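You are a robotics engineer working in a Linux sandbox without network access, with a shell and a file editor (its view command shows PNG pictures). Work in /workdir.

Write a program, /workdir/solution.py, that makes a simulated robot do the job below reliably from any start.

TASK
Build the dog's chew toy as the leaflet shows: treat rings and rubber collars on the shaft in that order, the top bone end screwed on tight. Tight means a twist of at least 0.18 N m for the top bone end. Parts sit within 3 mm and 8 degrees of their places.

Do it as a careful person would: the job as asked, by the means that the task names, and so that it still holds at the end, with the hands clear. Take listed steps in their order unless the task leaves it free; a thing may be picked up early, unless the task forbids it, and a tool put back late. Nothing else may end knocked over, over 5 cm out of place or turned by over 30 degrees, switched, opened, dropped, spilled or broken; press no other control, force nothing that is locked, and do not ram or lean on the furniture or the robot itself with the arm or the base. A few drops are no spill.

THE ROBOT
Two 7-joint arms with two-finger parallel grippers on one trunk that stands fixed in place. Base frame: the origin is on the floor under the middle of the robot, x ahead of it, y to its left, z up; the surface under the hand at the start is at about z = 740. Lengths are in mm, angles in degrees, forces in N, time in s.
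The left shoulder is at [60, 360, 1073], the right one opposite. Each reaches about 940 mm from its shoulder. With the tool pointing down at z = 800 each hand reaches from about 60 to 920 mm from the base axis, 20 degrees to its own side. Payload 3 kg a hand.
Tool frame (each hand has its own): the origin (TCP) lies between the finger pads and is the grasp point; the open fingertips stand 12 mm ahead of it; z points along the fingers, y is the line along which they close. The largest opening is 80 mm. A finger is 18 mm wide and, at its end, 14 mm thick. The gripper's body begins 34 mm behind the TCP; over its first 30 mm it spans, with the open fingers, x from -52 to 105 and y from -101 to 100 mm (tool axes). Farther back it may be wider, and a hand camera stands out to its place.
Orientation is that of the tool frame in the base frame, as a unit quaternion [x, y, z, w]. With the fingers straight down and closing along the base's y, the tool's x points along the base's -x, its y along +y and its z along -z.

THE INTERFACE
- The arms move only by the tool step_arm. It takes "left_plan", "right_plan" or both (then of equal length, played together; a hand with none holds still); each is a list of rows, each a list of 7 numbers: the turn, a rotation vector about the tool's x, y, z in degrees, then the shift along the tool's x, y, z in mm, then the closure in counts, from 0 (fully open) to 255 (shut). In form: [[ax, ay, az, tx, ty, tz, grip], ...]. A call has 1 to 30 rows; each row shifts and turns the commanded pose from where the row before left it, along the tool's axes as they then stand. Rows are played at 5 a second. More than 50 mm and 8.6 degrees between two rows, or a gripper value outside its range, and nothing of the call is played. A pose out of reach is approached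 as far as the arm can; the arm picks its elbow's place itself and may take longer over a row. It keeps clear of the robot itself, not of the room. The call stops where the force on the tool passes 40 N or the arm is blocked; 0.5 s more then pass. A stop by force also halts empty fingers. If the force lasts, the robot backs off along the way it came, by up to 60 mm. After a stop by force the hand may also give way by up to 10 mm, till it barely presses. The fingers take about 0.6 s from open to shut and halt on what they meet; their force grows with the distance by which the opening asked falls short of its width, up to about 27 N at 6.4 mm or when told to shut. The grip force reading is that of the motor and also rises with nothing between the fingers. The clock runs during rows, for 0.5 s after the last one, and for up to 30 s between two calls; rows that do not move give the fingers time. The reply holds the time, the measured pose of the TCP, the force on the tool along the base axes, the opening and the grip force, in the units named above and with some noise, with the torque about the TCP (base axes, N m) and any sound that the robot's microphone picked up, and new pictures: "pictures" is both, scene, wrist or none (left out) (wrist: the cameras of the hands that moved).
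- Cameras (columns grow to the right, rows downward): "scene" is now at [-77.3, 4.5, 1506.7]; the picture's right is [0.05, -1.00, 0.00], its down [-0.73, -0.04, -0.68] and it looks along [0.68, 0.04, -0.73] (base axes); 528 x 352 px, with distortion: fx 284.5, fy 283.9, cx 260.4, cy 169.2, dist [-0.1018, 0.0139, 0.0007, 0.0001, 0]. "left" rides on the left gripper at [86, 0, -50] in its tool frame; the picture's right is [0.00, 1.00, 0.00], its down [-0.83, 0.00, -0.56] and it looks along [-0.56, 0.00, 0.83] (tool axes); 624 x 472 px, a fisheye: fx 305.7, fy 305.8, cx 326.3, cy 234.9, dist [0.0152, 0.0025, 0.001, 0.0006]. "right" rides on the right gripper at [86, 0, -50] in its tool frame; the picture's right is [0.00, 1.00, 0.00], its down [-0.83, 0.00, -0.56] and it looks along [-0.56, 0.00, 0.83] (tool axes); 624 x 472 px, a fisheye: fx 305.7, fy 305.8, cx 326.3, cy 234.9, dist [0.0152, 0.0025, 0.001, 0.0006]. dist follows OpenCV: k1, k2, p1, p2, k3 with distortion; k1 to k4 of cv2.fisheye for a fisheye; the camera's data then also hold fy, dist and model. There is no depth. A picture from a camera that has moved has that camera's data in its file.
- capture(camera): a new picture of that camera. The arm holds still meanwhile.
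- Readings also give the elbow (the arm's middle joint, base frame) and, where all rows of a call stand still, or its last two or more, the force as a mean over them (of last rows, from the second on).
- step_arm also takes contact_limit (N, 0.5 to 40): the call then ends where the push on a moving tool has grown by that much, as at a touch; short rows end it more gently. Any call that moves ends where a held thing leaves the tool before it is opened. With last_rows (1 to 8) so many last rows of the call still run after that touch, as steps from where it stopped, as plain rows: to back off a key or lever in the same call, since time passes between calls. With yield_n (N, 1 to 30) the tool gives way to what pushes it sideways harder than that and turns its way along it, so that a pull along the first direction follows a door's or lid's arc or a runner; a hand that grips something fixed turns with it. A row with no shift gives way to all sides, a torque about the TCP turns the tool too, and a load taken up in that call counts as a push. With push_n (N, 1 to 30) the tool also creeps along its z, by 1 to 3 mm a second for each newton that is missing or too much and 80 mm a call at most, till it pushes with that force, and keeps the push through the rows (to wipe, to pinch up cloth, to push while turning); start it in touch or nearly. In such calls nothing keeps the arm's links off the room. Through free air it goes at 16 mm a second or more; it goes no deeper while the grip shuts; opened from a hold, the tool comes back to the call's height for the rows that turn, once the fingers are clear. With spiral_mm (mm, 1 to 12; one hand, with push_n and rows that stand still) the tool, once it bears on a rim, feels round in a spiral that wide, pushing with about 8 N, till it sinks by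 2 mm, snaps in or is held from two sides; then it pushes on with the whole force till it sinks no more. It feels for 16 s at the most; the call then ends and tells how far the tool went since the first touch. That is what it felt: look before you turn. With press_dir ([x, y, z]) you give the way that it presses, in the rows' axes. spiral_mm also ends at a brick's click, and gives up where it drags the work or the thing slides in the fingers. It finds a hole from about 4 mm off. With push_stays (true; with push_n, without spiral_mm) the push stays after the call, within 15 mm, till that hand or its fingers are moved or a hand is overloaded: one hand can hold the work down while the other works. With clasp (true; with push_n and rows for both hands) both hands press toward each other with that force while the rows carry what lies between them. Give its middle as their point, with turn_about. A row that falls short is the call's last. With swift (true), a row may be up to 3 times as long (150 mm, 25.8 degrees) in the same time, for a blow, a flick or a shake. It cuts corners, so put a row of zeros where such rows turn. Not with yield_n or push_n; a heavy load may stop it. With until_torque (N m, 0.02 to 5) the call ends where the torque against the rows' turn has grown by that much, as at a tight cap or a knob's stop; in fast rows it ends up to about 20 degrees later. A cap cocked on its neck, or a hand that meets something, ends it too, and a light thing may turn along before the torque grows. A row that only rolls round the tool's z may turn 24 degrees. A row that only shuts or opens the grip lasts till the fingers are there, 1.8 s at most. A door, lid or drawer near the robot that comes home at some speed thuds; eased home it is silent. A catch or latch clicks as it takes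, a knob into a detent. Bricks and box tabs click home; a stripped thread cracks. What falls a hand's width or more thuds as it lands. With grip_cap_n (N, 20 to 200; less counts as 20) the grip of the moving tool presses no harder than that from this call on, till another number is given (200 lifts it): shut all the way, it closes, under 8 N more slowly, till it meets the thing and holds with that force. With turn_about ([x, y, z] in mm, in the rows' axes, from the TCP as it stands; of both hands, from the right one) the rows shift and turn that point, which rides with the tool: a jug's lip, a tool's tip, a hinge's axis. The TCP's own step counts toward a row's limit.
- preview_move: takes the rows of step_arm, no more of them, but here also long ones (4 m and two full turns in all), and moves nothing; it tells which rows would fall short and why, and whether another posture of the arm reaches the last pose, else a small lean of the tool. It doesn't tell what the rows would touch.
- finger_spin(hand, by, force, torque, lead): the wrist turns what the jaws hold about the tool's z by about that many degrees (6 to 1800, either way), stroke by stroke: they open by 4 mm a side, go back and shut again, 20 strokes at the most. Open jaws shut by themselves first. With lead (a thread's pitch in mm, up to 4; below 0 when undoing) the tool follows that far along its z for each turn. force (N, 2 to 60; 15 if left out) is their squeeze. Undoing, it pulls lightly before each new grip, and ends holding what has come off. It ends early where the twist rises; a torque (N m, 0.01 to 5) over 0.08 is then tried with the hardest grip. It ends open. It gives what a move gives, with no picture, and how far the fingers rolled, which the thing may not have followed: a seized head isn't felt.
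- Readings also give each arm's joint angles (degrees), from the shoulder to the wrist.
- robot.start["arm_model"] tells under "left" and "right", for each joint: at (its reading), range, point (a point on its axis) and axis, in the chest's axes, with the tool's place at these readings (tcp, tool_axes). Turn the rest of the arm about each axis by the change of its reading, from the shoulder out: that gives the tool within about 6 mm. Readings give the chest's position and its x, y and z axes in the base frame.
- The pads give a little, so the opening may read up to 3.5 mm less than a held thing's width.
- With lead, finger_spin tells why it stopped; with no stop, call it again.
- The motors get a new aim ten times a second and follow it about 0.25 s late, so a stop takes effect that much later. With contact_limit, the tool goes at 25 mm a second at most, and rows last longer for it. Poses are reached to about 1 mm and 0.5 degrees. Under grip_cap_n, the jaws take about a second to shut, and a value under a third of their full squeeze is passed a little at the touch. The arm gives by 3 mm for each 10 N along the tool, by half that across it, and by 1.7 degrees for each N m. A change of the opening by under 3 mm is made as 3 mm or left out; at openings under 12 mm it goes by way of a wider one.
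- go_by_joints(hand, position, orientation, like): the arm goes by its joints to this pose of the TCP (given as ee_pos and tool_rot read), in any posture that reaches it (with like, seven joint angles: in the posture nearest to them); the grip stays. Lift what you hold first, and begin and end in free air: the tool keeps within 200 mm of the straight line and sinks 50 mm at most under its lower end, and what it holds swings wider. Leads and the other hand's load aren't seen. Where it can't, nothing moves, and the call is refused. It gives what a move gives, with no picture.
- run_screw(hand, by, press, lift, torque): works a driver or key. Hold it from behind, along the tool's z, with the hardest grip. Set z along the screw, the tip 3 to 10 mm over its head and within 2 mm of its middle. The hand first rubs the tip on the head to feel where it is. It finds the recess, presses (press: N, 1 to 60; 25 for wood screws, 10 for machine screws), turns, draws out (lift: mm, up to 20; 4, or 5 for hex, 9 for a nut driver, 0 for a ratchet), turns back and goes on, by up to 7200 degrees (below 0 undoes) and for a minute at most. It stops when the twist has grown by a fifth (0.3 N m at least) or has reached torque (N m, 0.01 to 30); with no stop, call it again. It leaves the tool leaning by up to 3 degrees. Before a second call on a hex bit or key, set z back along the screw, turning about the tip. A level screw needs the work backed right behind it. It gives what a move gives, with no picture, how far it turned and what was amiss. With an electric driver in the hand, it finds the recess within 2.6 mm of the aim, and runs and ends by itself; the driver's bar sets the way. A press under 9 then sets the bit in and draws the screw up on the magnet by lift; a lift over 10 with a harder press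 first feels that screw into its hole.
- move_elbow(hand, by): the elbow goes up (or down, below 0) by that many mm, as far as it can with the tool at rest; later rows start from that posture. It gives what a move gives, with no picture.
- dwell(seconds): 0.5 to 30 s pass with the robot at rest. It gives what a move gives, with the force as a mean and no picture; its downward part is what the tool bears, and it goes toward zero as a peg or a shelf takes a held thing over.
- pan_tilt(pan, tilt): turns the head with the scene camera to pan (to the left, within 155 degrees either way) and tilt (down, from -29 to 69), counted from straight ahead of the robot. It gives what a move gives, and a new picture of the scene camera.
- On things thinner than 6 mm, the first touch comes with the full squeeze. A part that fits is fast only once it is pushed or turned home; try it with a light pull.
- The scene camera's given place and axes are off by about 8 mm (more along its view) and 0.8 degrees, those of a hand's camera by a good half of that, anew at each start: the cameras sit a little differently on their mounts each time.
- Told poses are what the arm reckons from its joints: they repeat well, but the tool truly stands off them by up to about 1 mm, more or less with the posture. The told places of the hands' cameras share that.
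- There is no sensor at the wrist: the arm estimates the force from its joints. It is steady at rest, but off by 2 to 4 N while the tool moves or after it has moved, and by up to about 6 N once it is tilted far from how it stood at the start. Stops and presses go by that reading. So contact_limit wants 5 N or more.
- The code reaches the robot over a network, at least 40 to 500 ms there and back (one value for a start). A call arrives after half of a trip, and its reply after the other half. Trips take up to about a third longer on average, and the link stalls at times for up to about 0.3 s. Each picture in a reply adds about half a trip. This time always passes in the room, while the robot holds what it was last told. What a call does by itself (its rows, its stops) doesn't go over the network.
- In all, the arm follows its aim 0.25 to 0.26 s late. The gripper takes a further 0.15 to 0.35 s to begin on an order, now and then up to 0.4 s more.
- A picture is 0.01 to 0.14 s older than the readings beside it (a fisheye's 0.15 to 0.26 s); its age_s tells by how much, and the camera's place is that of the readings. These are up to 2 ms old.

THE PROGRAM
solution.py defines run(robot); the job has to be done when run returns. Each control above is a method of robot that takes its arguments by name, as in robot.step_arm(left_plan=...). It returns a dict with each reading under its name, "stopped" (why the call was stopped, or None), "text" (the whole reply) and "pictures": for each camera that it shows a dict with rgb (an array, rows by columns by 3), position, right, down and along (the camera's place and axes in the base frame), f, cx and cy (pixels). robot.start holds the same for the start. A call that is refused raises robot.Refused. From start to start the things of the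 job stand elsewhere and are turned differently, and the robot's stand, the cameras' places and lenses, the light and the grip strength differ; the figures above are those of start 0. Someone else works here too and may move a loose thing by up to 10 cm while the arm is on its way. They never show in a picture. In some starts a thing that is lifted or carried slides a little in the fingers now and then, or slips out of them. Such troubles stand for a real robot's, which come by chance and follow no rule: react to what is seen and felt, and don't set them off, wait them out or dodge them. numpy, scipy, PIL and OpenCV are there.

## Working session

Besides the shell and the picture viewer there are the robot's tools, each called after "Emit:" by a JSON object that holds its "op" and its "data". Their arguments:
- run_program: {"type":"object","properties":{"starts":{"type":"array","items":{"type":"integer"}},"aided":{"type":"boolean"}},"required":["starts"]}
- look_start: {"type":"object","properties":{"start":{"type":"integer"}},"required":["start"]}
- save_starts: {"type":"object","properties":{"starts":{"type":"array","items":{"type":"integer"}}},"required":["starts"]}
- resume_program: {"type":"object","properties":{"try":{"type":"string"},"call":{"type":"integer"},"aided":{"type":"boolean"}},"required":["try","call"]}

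Start 0 reads:
clock: 0.0
left_ee_pos: [595.7, 314.2, 1064.9]
left_tool_rot: [0.0, 1.0, 0.0, 0.0]
left_contact_force: [0.0, 0.0, 0.0]
left_moment: [0.0, 0.0, 0.0]
left_finger_gap: 80.0
left_grip_force: 0.1
left_joint angles: [4.5, -1.3, 0.4, 121.0, 0.0, 60.3, 4.9]
left_elbow: [134.8, 353.9, 1391.0]
right_ee_pos: [545.7, -240.9, 1025.1]
right_tool_rot: [-0.003, 1.0, -0.001, -0.001]
right_contact_force: [0.0, 0.0, 0.0]
right_moment: [0.0, 0.0, 0.0]
right_finger_gap: 80.0
right_grip_force: 0.1
right_joint angles: [8.4, -5.0, 5.3, 131.5, 0.4, 53.6, 13.1]
right_elbow: [112.9, -344.0, 1394.9]
chest position: [-0.0, -0.0, 1073.1]
chest axes: [[1.0, 0.0004, 0.0], [-0.0004, 1.0, 0.0], [0.0, 0.0, 1.0]]
head pan, tilt: [3.0, 47.0]
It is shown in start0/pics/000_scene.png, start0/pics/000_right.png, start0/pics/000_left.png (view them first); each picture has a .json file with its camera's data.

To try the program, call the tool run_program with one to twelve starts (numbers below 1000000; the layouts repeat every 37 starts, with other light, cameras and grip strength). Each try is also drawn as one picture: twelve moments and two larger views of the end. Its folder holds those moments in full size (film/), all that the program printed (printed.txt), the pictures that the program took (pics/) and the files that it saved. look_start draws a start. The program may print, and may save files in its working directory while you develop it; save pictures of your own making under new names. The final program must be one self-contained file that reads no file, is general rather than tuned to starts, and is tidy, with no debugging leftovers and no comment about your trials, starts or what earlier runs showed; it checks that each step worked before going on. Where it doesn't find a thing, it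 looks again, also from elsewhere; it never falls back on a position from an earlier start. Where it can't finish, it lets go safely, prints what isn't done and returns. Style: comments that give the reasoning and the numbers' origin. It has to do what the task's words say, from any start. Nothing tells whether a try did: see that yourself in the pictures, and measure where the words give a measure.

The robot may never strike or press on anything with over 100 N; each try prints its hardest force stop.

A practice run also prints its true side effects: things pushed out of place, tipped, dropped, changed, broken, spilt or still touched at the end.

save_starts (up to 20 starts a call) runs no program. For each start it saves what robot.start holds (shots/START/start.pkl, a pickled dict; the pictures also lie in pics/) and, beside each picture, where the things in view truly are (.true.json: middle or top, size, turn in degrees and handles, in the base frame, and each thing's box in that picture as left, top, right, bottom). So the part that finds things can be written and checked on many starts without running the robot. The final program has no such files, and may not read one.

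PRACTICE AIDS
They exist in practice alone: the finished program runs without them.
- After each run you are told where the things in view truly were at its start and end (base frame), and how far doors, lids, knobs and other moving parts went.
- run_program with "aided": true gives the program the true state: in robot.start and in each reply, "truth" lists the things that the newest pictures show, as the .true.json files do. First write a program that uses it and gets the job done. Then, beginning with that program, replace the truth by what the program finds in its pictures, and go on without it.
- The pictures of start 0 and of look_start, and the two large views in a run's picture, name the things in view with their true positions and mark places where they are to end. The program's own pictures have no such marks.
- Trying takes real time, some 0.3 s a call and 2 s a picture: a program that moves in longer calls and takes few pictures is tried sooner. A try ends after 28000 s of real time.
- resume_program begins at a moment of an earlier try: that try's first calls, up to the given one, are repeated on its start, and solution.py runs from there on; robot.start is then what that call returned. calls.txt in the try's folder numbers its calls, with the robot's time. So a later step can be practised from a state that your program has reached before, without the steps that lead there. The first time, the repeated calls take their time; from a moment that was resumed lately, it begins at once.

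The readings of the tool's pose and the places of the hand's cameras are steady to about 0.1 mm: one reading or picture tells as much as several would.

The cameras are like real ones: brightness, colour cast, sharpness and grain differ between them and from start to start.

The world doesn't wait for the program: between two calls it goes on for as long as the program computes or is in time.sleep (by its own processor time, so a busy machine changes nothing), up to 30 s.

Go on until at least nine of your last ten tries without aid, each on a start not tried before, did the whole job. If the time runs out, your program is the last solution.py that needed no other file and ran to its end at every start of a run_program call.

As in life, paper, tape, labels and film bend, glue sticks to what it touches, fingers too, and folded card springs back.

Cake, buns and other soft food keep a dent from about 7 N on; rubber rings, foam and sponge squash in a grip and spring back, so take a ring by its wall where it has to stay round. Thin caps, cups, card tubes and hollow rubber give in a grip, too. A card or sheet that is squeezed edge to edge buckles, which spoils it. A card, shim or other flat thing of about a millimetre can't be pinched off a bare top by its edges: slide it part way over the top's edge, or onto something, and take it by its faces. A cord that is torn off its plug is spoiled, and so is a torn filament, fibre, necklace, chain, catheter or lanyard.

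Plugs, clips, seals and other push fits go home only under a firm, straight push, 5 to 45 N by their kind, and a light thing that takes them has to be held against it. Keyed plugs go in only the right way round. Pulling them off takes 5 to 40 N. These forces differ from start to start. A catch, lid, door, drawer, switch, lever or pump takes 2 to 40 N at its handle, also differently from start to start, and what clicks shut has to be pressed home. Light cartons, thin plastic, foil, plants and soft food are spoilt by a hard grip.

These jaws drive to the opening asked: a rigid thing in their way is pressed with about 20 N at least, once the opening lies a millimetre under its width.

```bash
cd /workdir; ls -laR . | head -50; cat start0/pics/*.json; nproc; free -g; python3 -V; pip list 2>/dev/null | head -80
```

```text
.:
total 16
drwxr-xr-x  4 agent agent 4096 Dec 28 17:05 .
drwxr-xr-x 22 root  root  4096 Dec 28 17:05 ..
drwxr-xr-x  2 agent agent 4096 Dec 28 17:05 pics
drwxr-xr-x  3 agent agent 4096 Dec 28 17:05 start0

./pics:
total 8
drwxr-xr-x 2 agent agent 4096 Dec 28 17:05 .
drwxr-xr-x 4 agent agent 4096 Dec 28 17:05 ..

./start0:
total 12
drwxr-xr-x 3 agent agent 4096 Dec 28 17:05 .
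drwxr-xr-x 4 agent agent 4096 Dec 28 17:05 ..
drwxr-xr-x 2 agent agent 4096 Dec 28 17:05 pics

./start0/pics:
total 1032
drwxr-xr-x 2 agent agent   4096 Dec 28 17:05 .
drwxr-xr-x 3 agent agent   4096 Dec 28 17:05 ..
-rw-r--r-- 1 agent agent    264 Jan  1  1970 000_left.json
-rw-r--r-- 1 agent agent 361231 Jan  1  1970 000_left.png
-rw-r--r-- 1 agent agent    269 Jan  1  1970 000_right.json
-rw-r--r-- 1 agent agent 393431 Jan  1  1970 000_right.png
-rw-r--r-- 1 agent agent    269 Jan  1  1970 000_scene.json
-rw-r--r-- 1 agent agent 270367 Jan  1  1970 000_scene.png
{"position": [510.1, 315.0, 1115.5], "right": [0.0013, 1.0, 0.0], "down": [0.8282, -0.001, 0.5603], "along": [0.5603, -0.0006, -0.8282], "f": 305.7, "cx": 326.3, "cy": 234.9, "fy": 305.8, "dist": [0.0152, 0.0025, 0.001, 0.0006], "model": "fisheye", "age_s": 0.199}{"position": [460.2, -240.9, 1076.2], "right": [-0.0046, 1.0, -0.0024], "down": [0.8289, 0.0052, 0.5593], "along": [0.5593, 0.0006, -0.8289], "f": 305.7, "cx": 326.3, "cy": 234.9, "fy": 305.8, "dist": [0.0152, 0.0025, 0.001, 0.0006], "model": "fisheye", "age_s": 0.239}{"position": [-77.3, 4.5, 1506.7], "right": [0.0522, -0.9986, 0.0], "down": [-0.73, -0.0381, -0.6824], "along": [0.6815, 0.0356, -0.731], "f": 284.5, "cx": 260.4, "cy": 169.2, "fy": 283.9, "dist": [-0.1018, 0.0139, 0.0007, 0.0001, 0], "model": "radial", "age_s": 0.028}2
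               total        used        free      shared  buff/cache   available
Mem:               3           0           3           0           0           3
Swap:              0           0           0
Python 3.13.15
```

View /workdir/start0/pics/000_scene.png

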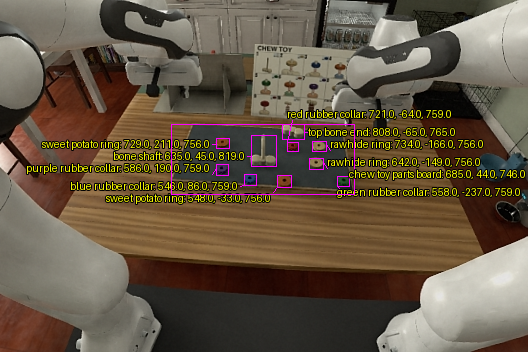

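View /workdir/start0/pics/000_right.png

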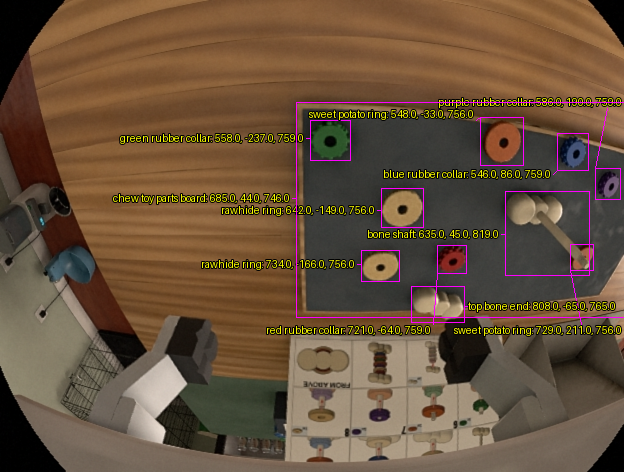

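View /workdir/start0/pics/000_left.png

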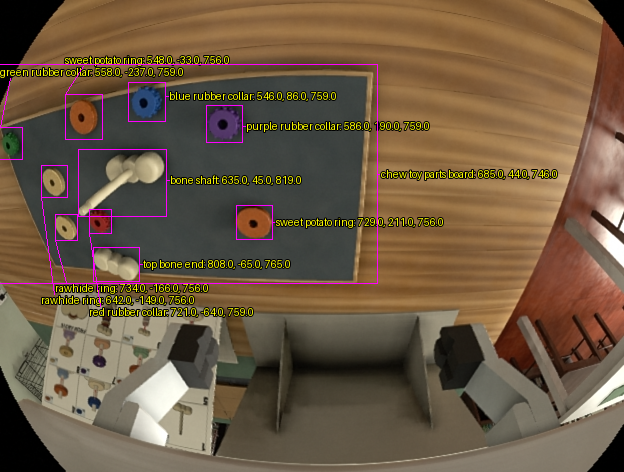

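Emit:
{"op": "save_starts", "data": {"starts": [0,1,2,3,4,5,6,7,8,9,10,11,12,13,14,15,16,17,18,19]}}

```text
shots/0: start.pkl, pics/000_scene.true.json, pics/000_right.true.json, pics/000_left.true.json
shots/1: start.pkl, pics/000_scene.true.json, pics/000_right.true.json, pics/000_left.true.json
shots/2: start.pkl, pics/000_scene.true.json, pics/000_right.true.json, pics/000_left.true.json
shots/3: start.pkl, pics/000_scene.true.json, pics/000_right.true.json, pics/000_left.true.json
shots/4: start.pkl, pics/000_scene.true.json, pics/000_right.true.json, pics/000_left.true.json
shots/5: start.pkl, pics/000_scene.true.json, pics/000_right.true.json, pics/000_left.true.json
shots/6: start.pkl, pics/000_scene.true.json, pics/000_right.true.json, pics/000_left.true.json
shots/7: start.pkl, pics/000_scene.true.json, pics/000_right.true.json, pics/000_left.true.json
shots/8: start.pkl, pics/000_scene.true.json, pics/000_right.true.json, pics/000_left.true.json
shots/9: start.pkl, pics/000_scene.true.json, pics/000_right.true.json, pics/000_left.true.json
shots/10: start.pkl, pics/000_scene.true.json, pics/000_right.true.json, pics/000_left.true.json
shots/11: start.pkl, pics/000_scene.true.json, pics/000_right.true.json, pics/000_left.true.json
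shots/12: start.pkl, pics/000_scene.true.json, pics/000_right.true.json, pics/000_left.true.json
shots/13: start.pkl, pics/000_scene.true.json, pics/000_right.true.json, pics/000_left.true.json
shots/14: start.pkl, pics/000_scene.true.json, pics/000_right.true.json, pics/000_left.true.json
shots/15: start.pkl, pics/000_scene.true.json, pics/000_right.true.json, pics/000_left.true.json
shots/16: start.pkl, pics/000_scene.true.json, pics/000_right.true.json, pics/000_left.true.json
shots/17: start.pkl, pics/000_scene.true.json, pics/000_right.true.json, pics/000_left.true.json
shots/18: start.pkl, pics/000_scene.true.json, pics/000_right.true.json, pics/000_left.true.json
shots/19: start.pkl, pics/000_scene.true.json, pics/000_right.true.json, pics/000_left.true.json
```

Emit:
{"op": "look_start", "data": {"start": 1}}

```text
clock: 0.0
left_ee_pos: [651.2, 220.9, 1010.4]
left_tool_rot: [0.0, 1.0, 0.0, 0.0]
left_contact_force: [0.0, 0.0, 0.0]
left_moment: [0.0, 0.0, 0.0]
left_finger_gap: 80.0
left_grip_force: 0.0
left_joint angles: [8.6, 13.5, 4.9, 110.1, -1.4, 56.4, 14.2]
left_elbow: [211.0, 330.2, 1360.8]
right_ee_pos: [578.6, -273.0, 1066.9]
right_tool_rot: [0.0, 1.0, 0.0, 0.0]
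right_contact_force: [0.0, 0.0, 0.0]
right_moment: [0.0, 0.0, 0.0]
right_finger_gap: 80.0
right_grip_force: 0.1
right_joint angles: [4.6, -3.4, 4.9, 123.3, 0.3, 60.2, 9.3]
right_elbow: [122.0, -348.0, 1393.0]
chest position: [-0.1, -0.1, 1073.1]
chest axes: [[1.0, 0.0004, 0.0], [-0.0004, 1.0, 0.0], [0.0, 0.0, 1.0]]
head pan, tilt: [-3.6, 45.0]
pictures: runs/002_start1/pics/000_scene.png, runs/002_start1/pics/000_right.png, runs/002_start1/pics/000_left.png
```

Emit:
{"op": "save_starts", "data": {"starts": [20,21,22,23,24,25,26,27,28,29,30,31,32,33,34,35,36]}}

```text
shots/20: start.pkl, pics/000_scene.true.json, pics/000_right.true.json, pics/000_left.true.json
shots/21: start.pkl, pics/000_scene.true.json, pics/000_right.true.json, pics/000_left.true.json
shots/22: start.pkl, pics/000_scene.true.json, pics/000_right.true.json, pics/000_left.true.json
shots/23: start.pkl, pics/000_scene.true.json, pics/000_right.true.json, pics/000_left.true.json
shots/24: start.pkl, pics/000_scene.true.json, pics/000_right.true.json, pics/000_left.true.json
shots/25: start.pkl, pics/000_scene.true.json, pics/000_right.true.json, pics/000_left.true.json
shots/26: start.pkl, pics/000_scene.true.json, pics/000_right.true.json, pics/000_left.true.json
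shots/27: start.pkl, pics/000_scene.true.json, pics/000_right.true.json, pics/000_left.true.json
shots/28: start.pkl, pics/000_scene.true.json, pics/000_right.true.json, pics/000_left.true.json
shots/29: start.pkl, pics/000_scene.true.json, pics/000_right.true.json, pics/000_left.true.json
shots/30: start.pkl, pics/000_scene.true.json, pics/000_right.true.json, pics/000_left.true.json
shots/31: start.pkl, pics/000_scene.true.json, pics/000_right.true.json, pics/000_left.true.json
shots/32: start.pkl, pics/000_scene.true.json, pics/000_right.true.json, pics/000_left.true.json
shots/33: start.pkl, pics/000_scene.true.json, pics/000_right.true.json, pics/000_left.true.json
shots/34: start.pkl, pics/000_scene.true.json, pics/000_right.true.json, pics/000_left.true.json
shots/35: start.pkl, pics/000_scene.true.json, pics/000_right.true.json, pics/000_left.true.json
shots/36: start.pkl, pics/000_scene.true.json, pics/000_right.true.json, pics/000_left.true.json
```

```bash
cd /workdir; ls shots/0 shots/0/pics; cat shots/0/pics/000_scene.true.json; echo; python3 -c "
import pickle
d=pickle.load(open('shots/0/start.pkl','rb'))
for k,v in d.items():
    if k=='pictures':
        for c,p in v.items(): print(c,{a:(b if a!='rgb' else b.shape) for a,b in p.items()})
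    else: print(k,repr(v))
import cv2,scipy,numpy;print(cv2.__version__,scipy.__version__,numpy.__version__)
"
```

```text
shots/0:
pics
start.pkl

shots/0/pics:
000_left.json
000_left.png
000_left.true.json
000_right.json
000_right.png
000_right.true.json
000_scene.json
000_scene.png
000_scene.true.json
{"time_s": 0.0, "things": [{"name": "bone shaft", "centre": [635.0, 45.0, 819.0], "size": [92.0, 40.0, 134.0], "yaw": -91.0, "tilt": 0, "foot_top_z": [752.0, 886.0], "box": [251, 135, 276, 166]}, {"name": "rawhide ring", "centre": [734.0, -166.0, 756.0], "size": [50.0, 50.0, 9.0], "yaw": -116.0, "tilt": 0, "foot_top_z": [752.0, 761.0], "box": [312, 141, 326, 151]}, {"name": "blue rubber collar", "centre": [546.0, 86.0, 759.0], "size": [42.0, 42.0, 15.0], "yaw": -93.0, "tilt": 0, "foot_top_z": [752.0, 767.0], "box": [244, 174, 256, 185]}, {"name": "sweet potato ring", "centre": [729.0, 211.0, 756.0], "size": [50.0, 50.0, 9.0], "yaw": 5.0, "tilt": 0, "foot_top_z": [752.0, 761.0], "box": [216, 138, 229, 148]}, {"name": "green rubber collar", "centre": [558.0, -237.0, 759.0], "size": [42.0, 42.0, 15.0], "yaw": -133.0, "tilt": 0, "foot_top_z": [752.0, 767.0], "box": [337, 176, 349, 186]}, {"name": "sweet potato ring", "centre": [548.0, -33.0, 756.0], "size": [50.0, 50.0, 9.0], "yaw": 124.0, "tilt": 0, "foot_top_z": [752.0, 761.0], "box": [277, 175, 291, 187]}, {"name": "purple rubber collar", "centre": [586.0, 190.0, 759.0], "size": [42.0, 42.0, 15.0], "yaw": 94.0, "tilt": 0, "foot_top_z": [752.0, 767.0], "box": [216, 164, 228, 175]}, {"name": "rawhide ring", "centre": [642.0, -149.0, 756.0], "size": [50.0, 50.0, 9.0], "yaw": 96.0, "tilt": 0, "foot_top_z": [752.0, 761.0], "box": [309, 158, 323, 169]}, {"name": "red rubber collar", "centre": [721.0, -64.0, 759.0], "size": [42.0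, 42.0, 15.0], "yaw": 99.0, "tilt": 0, "foot_top_z": [752.0, 767.0], "box": [287, 142, 298, 151]}, {"name": "top bone end", "centre": [808.0, -65.0, 765.0], "size": [92.0, 40.0, 26.0], "yaw": -112.0, "tilt": 0, "foot_top_z": [752.0, 778.0], "box": [282, 124, 304, 139]}, {"name": "chew toy parts board", "centre": [685.0, 44.0, 746.0], "size": [640.0, 320.0, 12.0], "yaw": -91.0, "tilt": 0, "foot_top_z": [740.0, 752.0], "box": [171, 124, 354, 194]}]}
stopped None
text 'clock: 0.0\nleft_ee_pos: [595.7, 314.2, 1064.9]\nleft_tool_rot: [0.0, 1.0, 0.0, 0.0]\nleft_contact_force: [0.0, 0.0, 0.0]\nleft_moment: [0.0, 0.0, 0.0]\nleft_finger_gap: 80.0\nleft_grip_force: 0.1\nleft_joint angles: [4.5, -1.3, 0.4, 121.0, 0.0, 60.3, 4.9]\nleft_elbow: [134.8, 353.9, 1391.0]\nright_ee_pos: [545.7, -240.9, 1025.1]\nright_tool_rot: [-0.003, 1.0, -0.001, -0.001]\nright_contact_force: [0.0, 0.0, 0.0]\nright_moment: [0.0, 0.0, 0.0]\nright_finger_gap: 80.0\nright_grip_force: 0.1\nright_joint angles: [8.4, -5.0, 5.3, 131.5, 0.4, 53.6, 13.1]\nright_elbow: [112.9, -344.0, 1394.9]\nchest position: [-0.0, -0.0, 1073.1]\nchest axes: [[1.0, 0.0004, 0.0], [-0.0004, 1.0, 0.0], [0.0, 0.0, 1.0]]\nhead pan, tilt: [3.0, 47.0]'
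clock 0.0
left_ee_pos [595.7, 314.2, 1064.9]
left_tool_rot [0.0, 1.0, 0.0, 0.0]
left_contact_force [0.0, 0.0, 0.0]
left_moment [0.0, 0.0, 0.0]
left_finger_gap 80.0
left_grip_force 0.1
left_joint angles [4.5, -1.3, 0.4, 121.0, 0.0, 60.3, 4.9]
left_elbow [134.8, 353.9, 1391.0]
right_ee_pos [545.7, -240.9, 1025.1]
right_tool_rot [-0.003, 1.0, -0.001, -0.001]
right_contact_force [0.0, 0.0, 0.0]
right_moment [0.0, 0.0, 0.0]
right_finger_gap 80.0
right_grip_force 0.1
right_joint angles [8.4, -5.0, 5.3, 131.5, 0.4, 53.6, 13.1]
right_elbow [112.9, -344.0, 1394.9]
chest position [-0.0, -0.0, 1073.1]
chest axes [[1.0, 0.0004, 0.0], [-0.0004, 1.0, 0.0], [0.0, 0.0, 1.0]]
head pan, tilt [3.0, 47.0]
scene {'position': array([ -77.3,    4.5, 1506.7]), 'right': array([ 0.0522, -0.9986,  0.    ]), 'down': array([-0.73  , -0.0381, -0.6824]), 'along': array([ 0.6815,  0.0356, -0.731 ]), 'f': 284.5, 'cx': 260.4, 'cy': 169.2, 'fy': 283.9, 'dist': array([-1.018e-01,  1.390e-02,  7.000e-04,  1.000e-04,  0.000e+00]), 'model': 'radial', 'age_s': 0.028, 'rgb': (352, 528, 3)}
right {'position': array([ 460.2, -240.9, 1076.2]), 'right': array([-0.0046,  1.    , -0.0024]), 'down': array([0.8289, 0.0052, 0.5593]), 'along': array([ 5.593e-01,  6.000e-04, -8.289e-01]), 'f': 305.7, 'cx': 326.3, 'cy': 234.9, 'fy': 305.8, 'dist': array([0.0152, 0.0025, 0.001 , 0.0006]), 'model': 'fisheye', 'age_s': 0.239, 'rgb': (472, 624, 3)}
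left {'position': array([ 510.1,  315. , 1115.5]), 'right': array([0.0013, 1.    , 0.    ]), 'down': array([ 0.8282, -0.001 ,  0.5603]), 'along': array([ 5.603e-01, -6.000e-04, -8.282e-01]), 'f': 305.7, 'cx': 326.3, 'cy': 234.9, 'fy': 305.8, 'dist': array([0.0152, 0.0025, 0.001 , 0.0006]), 'model': 'fisheye', 'age_s': 0.199, 'rgb': (472, 624, 3)}
arm_model {'left': {'at': [4.51, -1.27, 0.4, 121.01, 0.0, 60.29, 4.88], 'range': [[-164.0, 164.0], [-99.0, 99.0], [-164.0, 164.0], [6.0, 174.0], [-164.0, 164.0], [-33.0, 179.0], [-209.0, 119.0]], 'point': [[60.0, 360.0, 0.0], [60.0, 360.0, 0.0], [53.0, 360.6, 315.9], [135.2, 353.5, 317.8], [508.2, 321.5, 198.9], [508.2, 321.5, 198.9], [595.8, 313.9, 91.9]], 'axis': [[0.0, 0.0, -1.0], [0.0787, 0.9969, 0.0], [0.0221, -0.0017, -0.9998], [0.0856, 0.9963, 0.0002], [-0.8651, 0.0743, 0.496], [0.0856, 0.9963, 0.0001], [0.0004, -0.0001, 1.0]], 'slides': [False, False, False, False, False, False, False], 'tcp': [595.8, 314.0, -8.1], 'tool_axes': [[-1.0, 0.0005, 0.0004], [0.0005, 1.0, 0.0001], [-0.0004, 0.0001, -1.0]]}, 'right': {'at': [8.43, -4.98, 5.29, 131.52, 0.42, 53.57, 13.15], 'range': [[-164.0, 164.0], [-99.0, 99.0], [-164.0, 164.0], [6.0, 174.0], [-164.0, 164.0], [-33.0, 179.0], [-209.0, 119.0]], 'point': [[60.0, -360.0, 0.0], [60.0, -360.0, 0.0], [32.9, -364.0, 314.8], [112.7, -344.5, 321.9], [460.4, -261.1, 159.4], [460.4, -261.1, 159.4], [545.8, -240.9, 52.2]], 'axis': [[0.0, 0.0, 1.0], [-0.1466, 0.9892, 0.0], [-0.0858, -0.0127, 0.9962], [-0.2368, 0.9715, -0.008], [0.7815, 0.1856, -0.5957], [-0.2325, 0.9726, -0.0021], [-0.0018, -0.0026, -1.0]], 'slides': [False, False, False, False, False, False, False], 'tcp': [545.7, -241.2, -47.8], 'tool_axes': [[-1.0, -0.0052, 0.0018], [-0.0052, 1.0, -0.0026], [-0.0018, -0.0026, -1.0]]}}
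4.12.0 1.16.1 2.3.5
```

View /workdir/runs/002_start1/pics/000_scene.png

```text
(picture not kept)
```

```bash
cd /workdir; cat > tab.py <<'E'
import json,pickle
for s in range(37):
    th={}
    T=json.load(open(f'shots/{s}/pics/000_scene.true.json'))['things']
    d=pickle.load(open(f'shots/{s}/start.pkl','rb'))
    print(s,len(T),d['left_ee_pos'],d['right_ee_pos'],d['head pan, tilt'], d['pictures']['scene']['rgb'].shape)
    for t in T:
        if t['name'] in('bone shaft','top bone end','chew toy parts board') or s<4 or t['size'] not in ([42,42,15],[50,50,9]): print('   ',t['name'],t['centre'],t['size'],t['yaw'],t['tilt'],t['foot_top_z'], {k:v for k,v in t.items() if k not in('name','centre','size','yaw','tilt','foot_top_z','box')})
E
python3 tab.py
```

```text
0 11 [595.7, 314.2, 1064.9] [545.7, -240.9, 1025.1] [3.0, 47.0] (352, 528, 3)
    bone shaft [635.0, 45.0, 819.0] [92.0, 40.0, 134.0] -91.0 0 [752.0, 886.0] {}
    rawhide ring [734.0, -166.0, 756.0] [50.0, 50.0, 9.0] -116.0 0 [752.0, 761.0] {}
    blue rubber collar [546.0, 86.0, 759.0] [42.0, 42.0, 15.0] -93.0 0 [752.0, 767.0] {}
    sweet potato ring [729.0, 211.0, 756.0] [50.0, 50.0, 9.0] 5.0 0 [752.0, 761.0] {}
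    green rubber collar [558.0, -237.0, 759.0] [42.0, 42.0, 15.0] -133.0 0 [752.0, 767.0] {}
    sweet potato ring [548.0, -33.0, 756.0] [50.0, 50.0, 9.0] 124.0 0 [752.0, 761.0] {}
    purple rubber collar [586.0, 190.0, 759.0] [42.0, 42.0, 15.0] 94.0 0 [752.0, 767.0] {}
    rawhide ring [642.0, -149.0, 756.0] [50.0, 50.0, 9.0] 96.0 0 [752.0, 761.0] {}
    red rubber collar [721.0, -64.0, 759.0] [42.0, 42.0, 15.0] 99.0 0 [752.0, 767.0] {}
    top bone end [808.0, -65.0, 765.0] [92.0, 40.0, 26.0] -112.0 0 [752.0, 778.0] {}
    chew toy parts board [685.0, 44.0, 746.0] [640.0, 320.0, 12.0] -91.0 0 [740.0, 752.0] {}
1 11 [651.2, 220.9, 1010.4] [578.6, -273.0, 1066.9] [-3.6, 45.0] (352, 528, 3)
    bone shaft [726.0, -245.0, 819.0] [92.0, 40.0, 134.0] 80.0 0 [752.0, 886.0] {}
    rawhide ring [827.0, -142.0, 756.0] [50.0, 50.0, 9.0] 99.0 0 [752.0, 761.0] {}
    blue rubber collar [575.0, 245.0, 759.0] [42.0, 42.0, 15.0] 162.0 0 [752.0, 767.0] {}
    sweet potato ring [871.0, -48.0, 756.0] [50.0, 50.0, 9.0] -53.0 0 [752.0, 761.0] {}
    green rubber collar [562.0, -93.0, 757.0] [42.0, 42.0, 15.0] -173.0 29 [739.0, 774.0] {}
    sweet potato ring [626.0, 132.0, 756.0] [50.0, 50.0, 9.0] 173.0 0 [752.0, 761.0] {}
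    purple rubber collar [597.0, 5.0, 759.0] [42.0, 42.0, 15.0] -70.0 0 [752.0, 767.0] {}
    rawhide ring [726.0, 205.0, 756.0] [50.0, 50.0, 9.0] -103.0 0 [752.0, 761.0] {}
    red rubber collar [825.0, 121.0, 759.0] [42.0, 42.0, 15.0] -112.0 0 [752.0, 767.0] {}
    top bone end [788.0, 10.0, 765.0] [92.0, 40.0, 26.0] 84.0 0 [752.0, 778.0] {}
    chew toy parts board [726.0, -6.0, 746.0] [640.0, 320.0, 12.0] -88.0 0 [740.0, 752.0] {}
2 11 [628.1, 271.3, 1096.6] [585.4, -332.2, 1031.9] [1.0, 47.8] (352, 528, 3)
    bone shaft [635.0, -70.0, 819.0] [92.0, 40.0, 134.0] -90.0 0 [752.0, 886.0] {}
    rawhide ring [643.0, -284.0, 756.0] [50.0, 50.0, 9.0] 28.0 0 [752.0, 761.0] {}
    blue rubber collar [547.0, -63.0, 759.0] [42.0, 42.0, 15.0] 173.0 0 [752.0, 767.0] {}
    sweet potato ring [809.0, 73.0, 756.0] [50.0, 50.0, 9.0] 32.0 0 [752.0, 761.0] {}
    green rubber collar [627.0, 22.0, 759.0] [42.0, 42.0, 15.0] -55.0 0 [752.0, 767.0] {}
    sweet potato ring [551.0, -251.0, 756.0] [50.0, 50.0, 9.0] 146.0 0 [752.0, 761.0] {}
    purple rubber collar [558.0, 144.0, 759.0] [42.0, 42.0, 15.0] -177.0 0 [752.0, 767.0] {}
    rawhide ring [722.0, 67.0, 756.0] [50.0, 50.0, 9.0] 74.0 0 [752.0, 761.0] {}
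    red rubber collar [718.0, -57.0, 759.0] [42.0, 42.0, 15.0] 41.0 0 [752.0, 767.0] {}
    top bone end [794.0, -171.0, 765.0] [92.0, 40.0, 26.0] -32.0 0 [752.0, 778.0] {}
    chew toy parts board [685.0, -70.0, 746.0] [640.0, 320.0, 12.0] -90.0 0 [740.0, 752.0] {}
3 12 [478.8, 300.2, 1082.7] [625.3, -166.0, 1021.5] [-0.5, 47.3] (352, 528, 3)
    bone shaft [635.0, 30.0, 819.0] [92.0, 40.0, 134.0] -90.0 0 [752.0, 886.0] {}
    rawhide ring [667.0, -104.0, 756.0] [50.0, 50.0, 9.0] -20.0 0 [752.0, 761.0] {}
    blue rubber collar [516.0, 222.0, 756.0] [42.0, 42.0, 15.0] 132.0 27 [736.0, 776.0] {}
    sweet potato ring [701.0, 35.0, 756.0] [50.0, 50.0, 9.0] 73.0 0 [752.0, 761.0] {}
    green rubber collar [579.0, -234.0, 759.0] [42.0, 42.0, 15.0] 114.0 0 [752.0, 767.0] {}
    sweet potato ring [527.0, 71.0, 756.0] [50.0, 50.0, 9.0] -47.0 0 [752.0, 761.0] {}
    purple rubber collar [629.0, 307.0, 759.0] [42.0, 42.0, 15.0] -135.0 0 [752.0, 767.0] {}
    rawhide ring [787.0, 248.0, 756.0] [50.0, 50.0, 9.0] -173.0 0 [752.0, 761.0] {}
    red rubber collar [828.0, 28.0, 759.0] [42.0, 42.0, 15.0] 33.0 0 [752.0, 767.0] {}
    top bone end [763.0, -77.0, 765.0] [92.0, 40.0, 26.0] -170.0 0 [752.0, 778.0] {}
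    chew toy parts board [685.0, 30.0, 746.0] [640.0, 320.0, 12.0] -90.0 0 [740.0, 752.0] {}
    chew toy leaflet [996.0, -138.0, 873.0] [420.0, 193.0, 265.0] -83.0 0 [740.0, 1005.0] {}
4 11 [467.4, 286.5, 1112.3] [517.9, -174.3, 1027.8] [7.4, 46.8] (352, 528, 3)
    bone shaft [637.0, 114.0, 819.0] [92.0, 40.0, 134.0] 4.0 0 [752.0, 886.0] {}
    top bone end [741.0, 82.0, 765.0] [92.0, 40.0, 26.0] -126.0 0 [752.0, 778.0] {}
    chew toy parts board [689.0, 50.0, 746.0] [640.0, 320.0, 12.0] -92.0 0 [740.0, 752.0] {}
5 11 [501.4, 162.0, 1108.5] [584.8, -286.5, 1065.3] [4.2, 47.6] (352, 528, 3)
    bone shaft [638.0, -49.0, 819.0] [92.0, 40.0, 134.0] -90.0 0 [752.0, 886.0] {}
    top bone end [789.0, -230.0, 765.0] [92.0, 40.0, 26.0] -162.0 0 [752.0, 778.0] {}
    chew toy parts board [688.0, -49.0, 746.0] [640.0, 320.0, 12.0] -90.0 0 [740.0, 752.0] {}
6 11 [492.3, 306.7, 1078.1] [523.3, -172.4, 1088.7] [-1.5, 45.9] (352, 528, 3)
    bone shaft [700.0, 252.0, 819.0] [92.0, 40.0, 134.0] 98.0 0 [752.0, 886.0] {}
    top bone end [647.0, -20.0, 765.0] [92.0, 40.0, 26.0] 72.0 0 [752.0, 778.0] {}
    chew toy parts board [691.0, -40.0, 746.0] [640.0, 320.0, 12.0] -88.0 0 [740.0, 752.0] {}
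7 11 [524.6, 230.6, 1113.0] [576.4, -222.2, 1095.8] [-5.2, 45.9] (352, 528, 3)
    bone shaft [631.0, -6.0, 819.0] [92.0, 40.0, 134.0] 87.0 0 [752.0, 886.0] {}
    top bone end [654.0, 84.0, 765.0] [92.0, 40.0, 26.0] -178.0 0 [752.0, 778.0] {}
    chew toy parts board [681.0, -85.0, 746.0] [640.0, 320.0, 12.0] -91.0 0 [740.0, 752.0] {}
8 11 [541.1, 145.5, 1078.7] [538.5, -228.9, 1053.1] [1.9, 44.6] (352, 528, 3)
    bone shaft [684.0, -36.0, 819.0] [92.0, 40.0, 134.0] -92.0 0 [752.0, 886.0] {}
    top bone end [739.0, -170.0, 765.0] [92.0, 40.0, 26.0] -110.0 0 [752.0, 778.0] {}
    chew toy parts board [734.0, -38.0, 746.0] [640.0, 320.0, 12.0] -92.0 0 [740.0, 752.0] {}
9 11 [605.9, 132.0, 1051.1] [499.7, -306.6, 1041.7] [-12.3, 47.2] (352, 528, 3)
    bone shaft [687.0, -77.0, 819.0] [92.0, 40.0, 134.0] -93.0 0 [752.0, 886.0] {}
    top bone end [747.0, -72.0, 765.0] [92.0, 40.0, 26.0] -93.0 0 [752.0, 778.0] {}
    chew toy parts board [737.0, -79.0, 746.0] [640.0, 320.0, 12.0] -93.0 0 [740.0, 752.0] {}
10 11 [638.5, 190.8, 1018.5] [501.0, -234.9, 1050.0] [-2.9, 46.9] (352, 528, 3)
    bone shaft [657.0, -260.0, 819.0] [92.0, 40.0, 134.0] -49.0 0 [752.0, 886.0] {}
    top bone end [814.0, -1.0, 765.0] [92.0, 40.0, 26.0] -69.0 0 [752.0, 778.0] {}
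    chew toy parts board [677.0, 20.0, 746.0] [640.0, 320.0, 12.0] -91.0 0 [740.0, 752.0] {}
11 12 [504.9, 240.6, 1095.4] [666.2, -171.2, 1016.8] [0.4, 47.0] (352, 528, 3)
    bone shaft [631.0, 60.0, 819.0] [92.0, 40.0, 134.0] -90.0 0 [752.0, 886.0] {}
    top bone end [809.0, 47.0, 765.0] [92.0, 40.0, 26.0] -30.0 0 [752.0, 778.0] {}
    chew toy parts board [681.0, 59.0, 746.0] [640.0, 320.0, 12.0] -90.0 0 [740.0, 752.0] {}
    chew toy leaflet [975.0, -80.0, 873.0] [420.0, 193.0, 265.0] -90.0 0 [740.0, 1005.0] {}
12 11 [583.5, 338.4, 1060.4] [586.4, -210.9, 1083.2] [1.2, 46.5] (352, 528, 3)
    bone shaft [638.0, 186.0, 819.0] [92.0, 40.0, 134.0] -136.0 0 [752.0, 886.0] {}
    top bone end [816.0, -43.0, 765.0] [92.0, 40.0, 26.0] 108.0 0 [752.0, 778.0] {}
    chew toy parts board [684.0, 8.0, 746.0] [640.0, 320.0, 12.0] -90.0 0 [740.0, 752.0] {}
13 10 [527.4, 104.1, 1082.6] [512.4, -378.5, 1102.5] [-9.3, 43.0] (352, 528, 3)
    bone shaft [828.0, -402.0, 819.0] [92.0, 40.0, 134.0] -103.0 0 [752.0, 886.0] {}
    top bone end [828.0, -31.0, 765.0] [92.0, 40.0, 26.0] 32.0 0 [752.0, 778.0] {}
14 11 [645.6, 152.7, 1059.6] [444.4, -316.8, 1006.5] [-2.8, 46.7] (352, 528, 3)
    bone shaft [638.0, -59.0, 819.0] [92.0, 40.0, 134.0] -91.0 0 [752.0, 886.0] {}
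    top bone end [714.0, 4.0, 765.0] [92.0, 40.0, 26.0] -66.0 0 [752.0, 778.0] {}
    chew toy parts board [688.0, -60.0, 746.0] [640.0, 320.0, 12.0] -91.0 0 [740.0, 752.0] {}
15 11 [535.5, 370.5, 1061.8] [571.8, -158.3, 1067.5] [7.5, 46.4] (352, 528, 3)
    bone shaft [631.0, 89.0, 819.0] [92.0, 40.0, 134.0] 85.0 0 [752.0, 886.0] {}
    top bone end [813.0, 60.0, 765.0] [92.0, 40.0, 26.0] -158.0 0 [752.0, 778.0] {}
    chew toy parts board [685.0, 78.0, 746.0] [640.0, 320.0, 12.0] -88.0 0 [740.0, 752.0] {}
16 11 [523.6, 171.5, 1092.6] [464.4, -237.1, 1045.9] [-4.1, 46.2] (352, 528, 3)
    bone shaft [659.0, -236.0, 819.0] [92.0, 40.0, 134.0] 17.0 0 [752.0, 886.0] {}
    top bone end [807.0, 184.0, 765.0] [92.0, 40.0, 26.0] -81.0 0 [752.0, 778.0] {}
    chew toy parts board [674.0, 38.0, 746.0] [640.0, 320.0, 12.0] -95.0 0 [740.0, 752.0] {}
17 11 [497.0, 165.2, 1038.1] [524.3, -276.8, 1054.6] [-10.6, 43.8] (352, 528, 3)
    bone shaft [681.0, -65.0, 819.0] [92.0, 40.0, 134.0] 85.0 0 [752.0, 886.0] {}
    top bone end [801.0, -173.0, 765.0] [92.0, 40.0, 26.0] 177.0 0 [752.0, 778.0] {}
    chew toy parts board [730.0, -79.0, 746.0] [640.0, 320.0, 12.0] -87.0 0 [740.0, 752.0] {}
18 11 [558.7, 256.3, 1108.9] [516.4, -232.1, 1102.6] [8.7, 46.5] (352, 528, 3)
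    bone shaft [637.0, 39.0, 819.0] [92.0, 40.0, 134.0] -88.0 0 [752.0, 886.0] {}
    top bone end [681.0, -101.0, 765.0] [92.0, 40.0, 26.0] 149.0 0 [752.0, 778.0] {}
    chew toy parts board [687.0, 41.0, 746.0] [640.0, 320.0, 12.0] -88.0 0 [740.0, 752.0] {}
19 11 [568.0, 256.1, 1056.0] [522.8, -209.0, 1078.4] [3.8, 45.9] (352, 528, 3)
    bone shaft [685.0, 30.0, 819.0] [92.0, 40.0, 134.0] -90.0 0 [752.0, 886.0] {}
    top bone end [835.0, 148.0, 765.0] [92.0, 40.0, 26.0] -131.0 0 [752.0, 778.0] {}
    chew toy parts board [735.0, 30.0, 746.0] [640.0, 320.0, 12.0] -90.0 0 [740.0, 752.0] {}
20 11 [504.9, 237.5, 1103.4] [656.8, -201.0, 1092.1] [-1.5, 46.7] (352, 528, 3)
    bone shaft [682.0, -7.0, 819.0] [92.0, 40.0, 134.0] -88.0 0 [752.0, 886.0] {}
    top bone end [851.0, 0.0, 765.0] [92.0, 40.0, 26.0] 155.0 0 [752.0, 778.0] {}
    chew toy parts board [732.0, -5.0, 746.0] [640.0, 320.0, 12.0] -88.0 0 [740.0, 752.0] {}
21 11 [539.7, 143.2, 1042.7] [496.2, -331.3, 1078.0] [-9.2, 45.6] (352, 528, 3)
    bone shaft [639.0, -56.0, 819.0] [92.0, 40.0, 134.0] -87.0 0 [752.0, 886.0] {}
    top bone end [643.0, 41.0, 765.0] [92.0, 40.0, 26.0] -17.0 0 [752.0, 778.0] {}
    chew toy parts board [689.0, -54.0, 746.0] [640.0, 320.0, 12.0] -87.0 0 [740.0, 752.0] {}
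22 11 [554.2, 348.9, 1021.1] [588.9, -196.7, 1042.0] [-8.1, 45.8] (352, 528, 3)
    bone shaft [657.0, 207.0, 819.0] [92.0, 40.0, 134.0] 94.0 0 [752.0, 886.0] {}
    top bone end [710.0, -76.0, 765.0] [92.0, 40.0, 26.0] -134.0 0 [752.0, 778.0] {}
    chew toy parts board [669.0, -85.0, 746.0] [640.0, 320.0, 12.0] -88.0 0 [740.0, 752.0] {}
23 11 [523.3, 157.8, 1045.3] [541.2, -237.5, 1055.3] [-7.2, 43.8] (352, 528, 3)
    bone shaft [687.0, -74.0, 819.0] [92.0, 40.0, 134.0] -88.0 0 [752.0, 886.0] {}
    top bone end [832.0, -142.0, 765.0] [92.0, 40.0, 26.0] 74.0 0 [752.0, 778.0] {}
    chew toy parts board [737.0, -72.0, 746.0] [640.0, 320.0, 12.0] -88.0 0 [740.0, 752.0] {}
24 12 [508.0, 187.1, 1108.8] [626.7, -272.6, 1040.0] [4.6, 46.7] (352, 528, 3)
    bone shaft [631.0, -26.0, 819.0] [92.0, 40.0, 134.0] -90.0 0 [752.0, 886.0] {}
    top bone end [795.0, -76.0, 765.0] [92.0, 40.0, 26.0] 45.0 0 [752.0, 778.0] {}
    chew toy parts board [681.0, -26.0, 746.0] [640.0, 320.0, 12.0] -90.0 0 [740.0, 752.0] {}
    chew toy leaflet [972.0, -112.0, 873.0] [420.0, 193.0, 265.0] -85.0 0 [740.0, 1005.0] {}
25 11 [621.7, 216.8, 1085.5] [478.2, -273.8, 1005.4] [-9.2, 45.7] (352, 528, 3)
    bone shaft [685.0, -18.0, 819.0] [92.0, 40.0, 134.0] -87.0 0 [752.0, 886.0] {}
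    top bone end [843.0, 129.0, 765.0] [92.0, 40.0, 26.0] -91.0 0 [752.0, 778.0] {}
    chew toy parts board [735.0, -16.0, 746.0] [640.0, 320.0, 12.0] -87.0 0 [740.0, 752.0] {}
26 11 [636.8, 285.1, 1079.5] [610.3, -163.9, 1050.7] [2.3, 45.3] (352, 528, 3)
    bone shaft [689.0, 81.0, 819.0] [92.0, 40.0, 134.0] -91.0 0 [752.0, 886.0] {}
    top bone end [824.0, 100.0, 765.0] [92.0, 40.0, 26.0] -12.0 0 [752.0, 778.0] {}
    chew toy parts board [739.0, 81.0, 746.0] [640.0, 320.0, 12.0] -91.0 0 [740.0, 752.0] {}
27 11 [561.0, 230.3, 1112.2] [538.7, -185.5, 1035.7] [2.7, 47.2] (352, 528, 3)
    bone shaft [635.0, 30.0, 819.0] [92.0, 40.0, 134.0] -90.0 0 [752.0, 886.0] {}
    top bone end [807.0, 55.0, 765.0] [92.0, 40.0, 26.0] 6.0 0 [752.0, 778.0] {}
    chew toy parts board [685.0, 30.0, 746.0] [640.0, 320.0, 12.0] -90.0 0 [740.0, 752.0] {}
28 11 [527.4, 297.4, 1004.4] [480.8, -187.5, 1111.6] [4.2, 46.8] (352, 528, 3)
    bone shaft [635.0, 27.0, 819.0] [92.0, 40.0, 134.0] -88.0 0 [752.0, 886.0] {}
    top bone end [706.0, -160.0, 765.0] [92.0, 40.0, 26.0] 143.0 0 [752.0, 778.0] {}
    chew toy parts board [685.0, 29.0, 746.0] [640.0, 320.0, 12.0] -88.0 0 [740.0, 752.0] {}
29 11 [639.1, 203.6, 1029.3] [585.3, -365.4, 1047.4] [-6.0, 44.9] (352, 528, 3)
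    bone shaft [685.0, -103.0, 819.0] [92.0, 40.0, 134.0] 125.0 0 [752.0, 886.0] {}
    top bone end [702.0, 23.0, 765.0] [92.0, 40.0, 26.0] -154.0 0 [752.0, 778.0] {}
    chew toy parts board [732.0, -81.0, 746.0] [640.0, 320.0, 12.0] -91.0 0 [740.0, 752.0] {}
30 12 [428.0, 327.6, 1076.8] [636.8, -172.5, 1010.2] [4.9, 45.9] (352, 528, 3)
    bone shaft [630.0, 130.0, 819.0] [92.0, 40.0, 134.0] -173.0 0 [752.0, 886.0] {}
    top bone end [665.0, 260.0, 765.0] [92.0, 40.0, 26.0] -163.0 0 [752.0, 778.0] {}
    chew toy parts board [684.0, 117.0, 746.0] [640.0, 320.0, 12.0] -92.0 0 [740.0, 752.0] {}
    chew toy leaflet [975.0, -35.0, 873.0] [420.0, 193.0, 265.0] -90.0 0 [740.0, 1005.0] {}
31 12 [452.0, 334.6, 1049.8] [654.1, -135.5, 1016.6] [8.3, 46.6] (352, 528, 3)
    bone shaft [635.0, 80.0, 819.0] [92.0, 40.0, 134.0] -90.0 0 [752.0, 886.0] {}
    top bone end [718.0, -1.0, 765.0] [92.0, 40.0, 26.0] -85.0 0 [752.0, 778.0] {}
    chew toy parts board [685.0, 80.0, 746.0] [640.0, 320.0, 12.0] -90.0 0 [740.0, 752.0] {}
    chew toy leaflet [1015.0, -75.0, 873.0] [420.0, 193.0, 265.0] -92.0 0 [740.0, 1005.0] {}
32 11 [442.5, 312.1, 1025.4] [667.9, -168.6, 1112.8] [5.1, 45.4] (352, 528, 3)
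    bone shaft [685.0, 30.0, 819.0] [92.0, 40.0, 134.0] -90.0 0 [752.0, 886.0] {}
    top bone end [723.0, 171.0, 765.0] [92.0, 40.0, 26.0] -109.0 0 [752.0, 778.0] {}
    chew toy parts board [735.0, 30.0, 746.0] [640.0, 320.0, 12.0] -90.0 0 [740.0, 752.0] {}
33 11 [545.2, 300.1, 1016.3] [583.4, -199.2, 1018.1] [2.8, 45.2] (352, 528, 3)
    bone shaft [687.0, 64.0, 819.0] [92.0, 40.0, 134.0] 6.0 0 [752.0, 886.0] {}
    top bone end [833.0, -169.0, 765.0] [92.0, 40.0, 26.0] 89.0 0 [752.0, 778.0] {}
    chew toy parts board [735.0, 7.0, 746.0] [640.0, 320.0, 12.0] -92.0 0 [740.0, 752.0] {}
34 11 [678.2, 143.8, 1028.4] [492.3, -289.8, 1076.0] [0.5, 45.5] (352, 528, 3)
    bone shaft [681.0, -110.0, 819.0] [92.0, 40.0, 134.0] 79.0 0 [752.0, 886.0] {}
    top bone end [799.0, -63.0, 765.0] [92.0, 40.0, 26.0] 103.0 0 [752.0, 778.0] {}
    chew toy parts board [728.0, -82.0, 746.0] [640.0, 320.0, 12.0] -86.0 0 [740.0, 752.0] {}
35 11 [598.0, 361.6, 1010.1] [563.7, -206.4, 1040.6] [1.3, 45.4] (352, 528, 3)
    bone shaft [638.0, 45.0, 819.0] [92.0, 40.0, 134.0] -91.0 0 [752.0, 886.0] {}
    top bone end [802.0, 99.0, 765.0] [92.0, 40.0, 26.0] -87.0 0 [752.0, 778.0] {}
    chew toy parts board [688.0, 44.0, 746.0] [640.0, 320.0, 12.0] -91.0 0 [740.0, 752.0] {}
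36 11 [527.5, 278.0, 1098.5] [480.0, -208.2, 1060.9] [4.2, 45.9] (352, 528, 3)
    bone shaft [640.0, -19.0, 819.0] [92.0, 40.0, 134.0] -20.0 0 [752.0, 886.0] {}
    top bone end [812.0, -50.0, 765.0] [92.0, 40.0, 26.0] 149.0 0 [752.0, 778.0] {}
    chew toy parts board [690.0, -3.0, 746.0] [640.0, 320.0, 12.0] -90.0 0 [740.0, 752.0] {}
```

```bash
cd /workdir; mkdir -p v; cat > mont.py <<'E'
import cv2,numpy as np,sys
def mont(ims,cols):
    h=max(i.shape[0] for i in ims);w=max(i.shape[1] for i in ims)
    rows=(len(ims)+cols-1)//cols
    M=np.zeros((rows*h,cols*w,3),np.uint8)
    for k,i in enumerate(ims):
        if i.ndim==2: i=cv2.cvtColor(i,cv2.COLOR_GRAY2BGR)
        M[k//cols*h:k//cols*h+i.shape[0],k%cols*w:k%cols*w+i.shape[1]]=i
    return M
if __name__=='__main__':
    out=sys.argv[1];cols=int(sys.argv[2]);sc=float(sys.argv[3])
    ims=[cv2.resize(cv2.imread(f),None,fx=sc,fy=sc,interpolation=cv2.INTER_CUBIC if sc>1 else cv2.INTER_AREA) for f in sys.argv[4:]]
    cv2.imwrite(out,mont(ims,cols))
E
python3 mont.py v/a.png 3 1 shots/{0,1,2,3,4,5,6,7,8,9,10,11}/pics/000_scene.png
```

```text
(no output)
```

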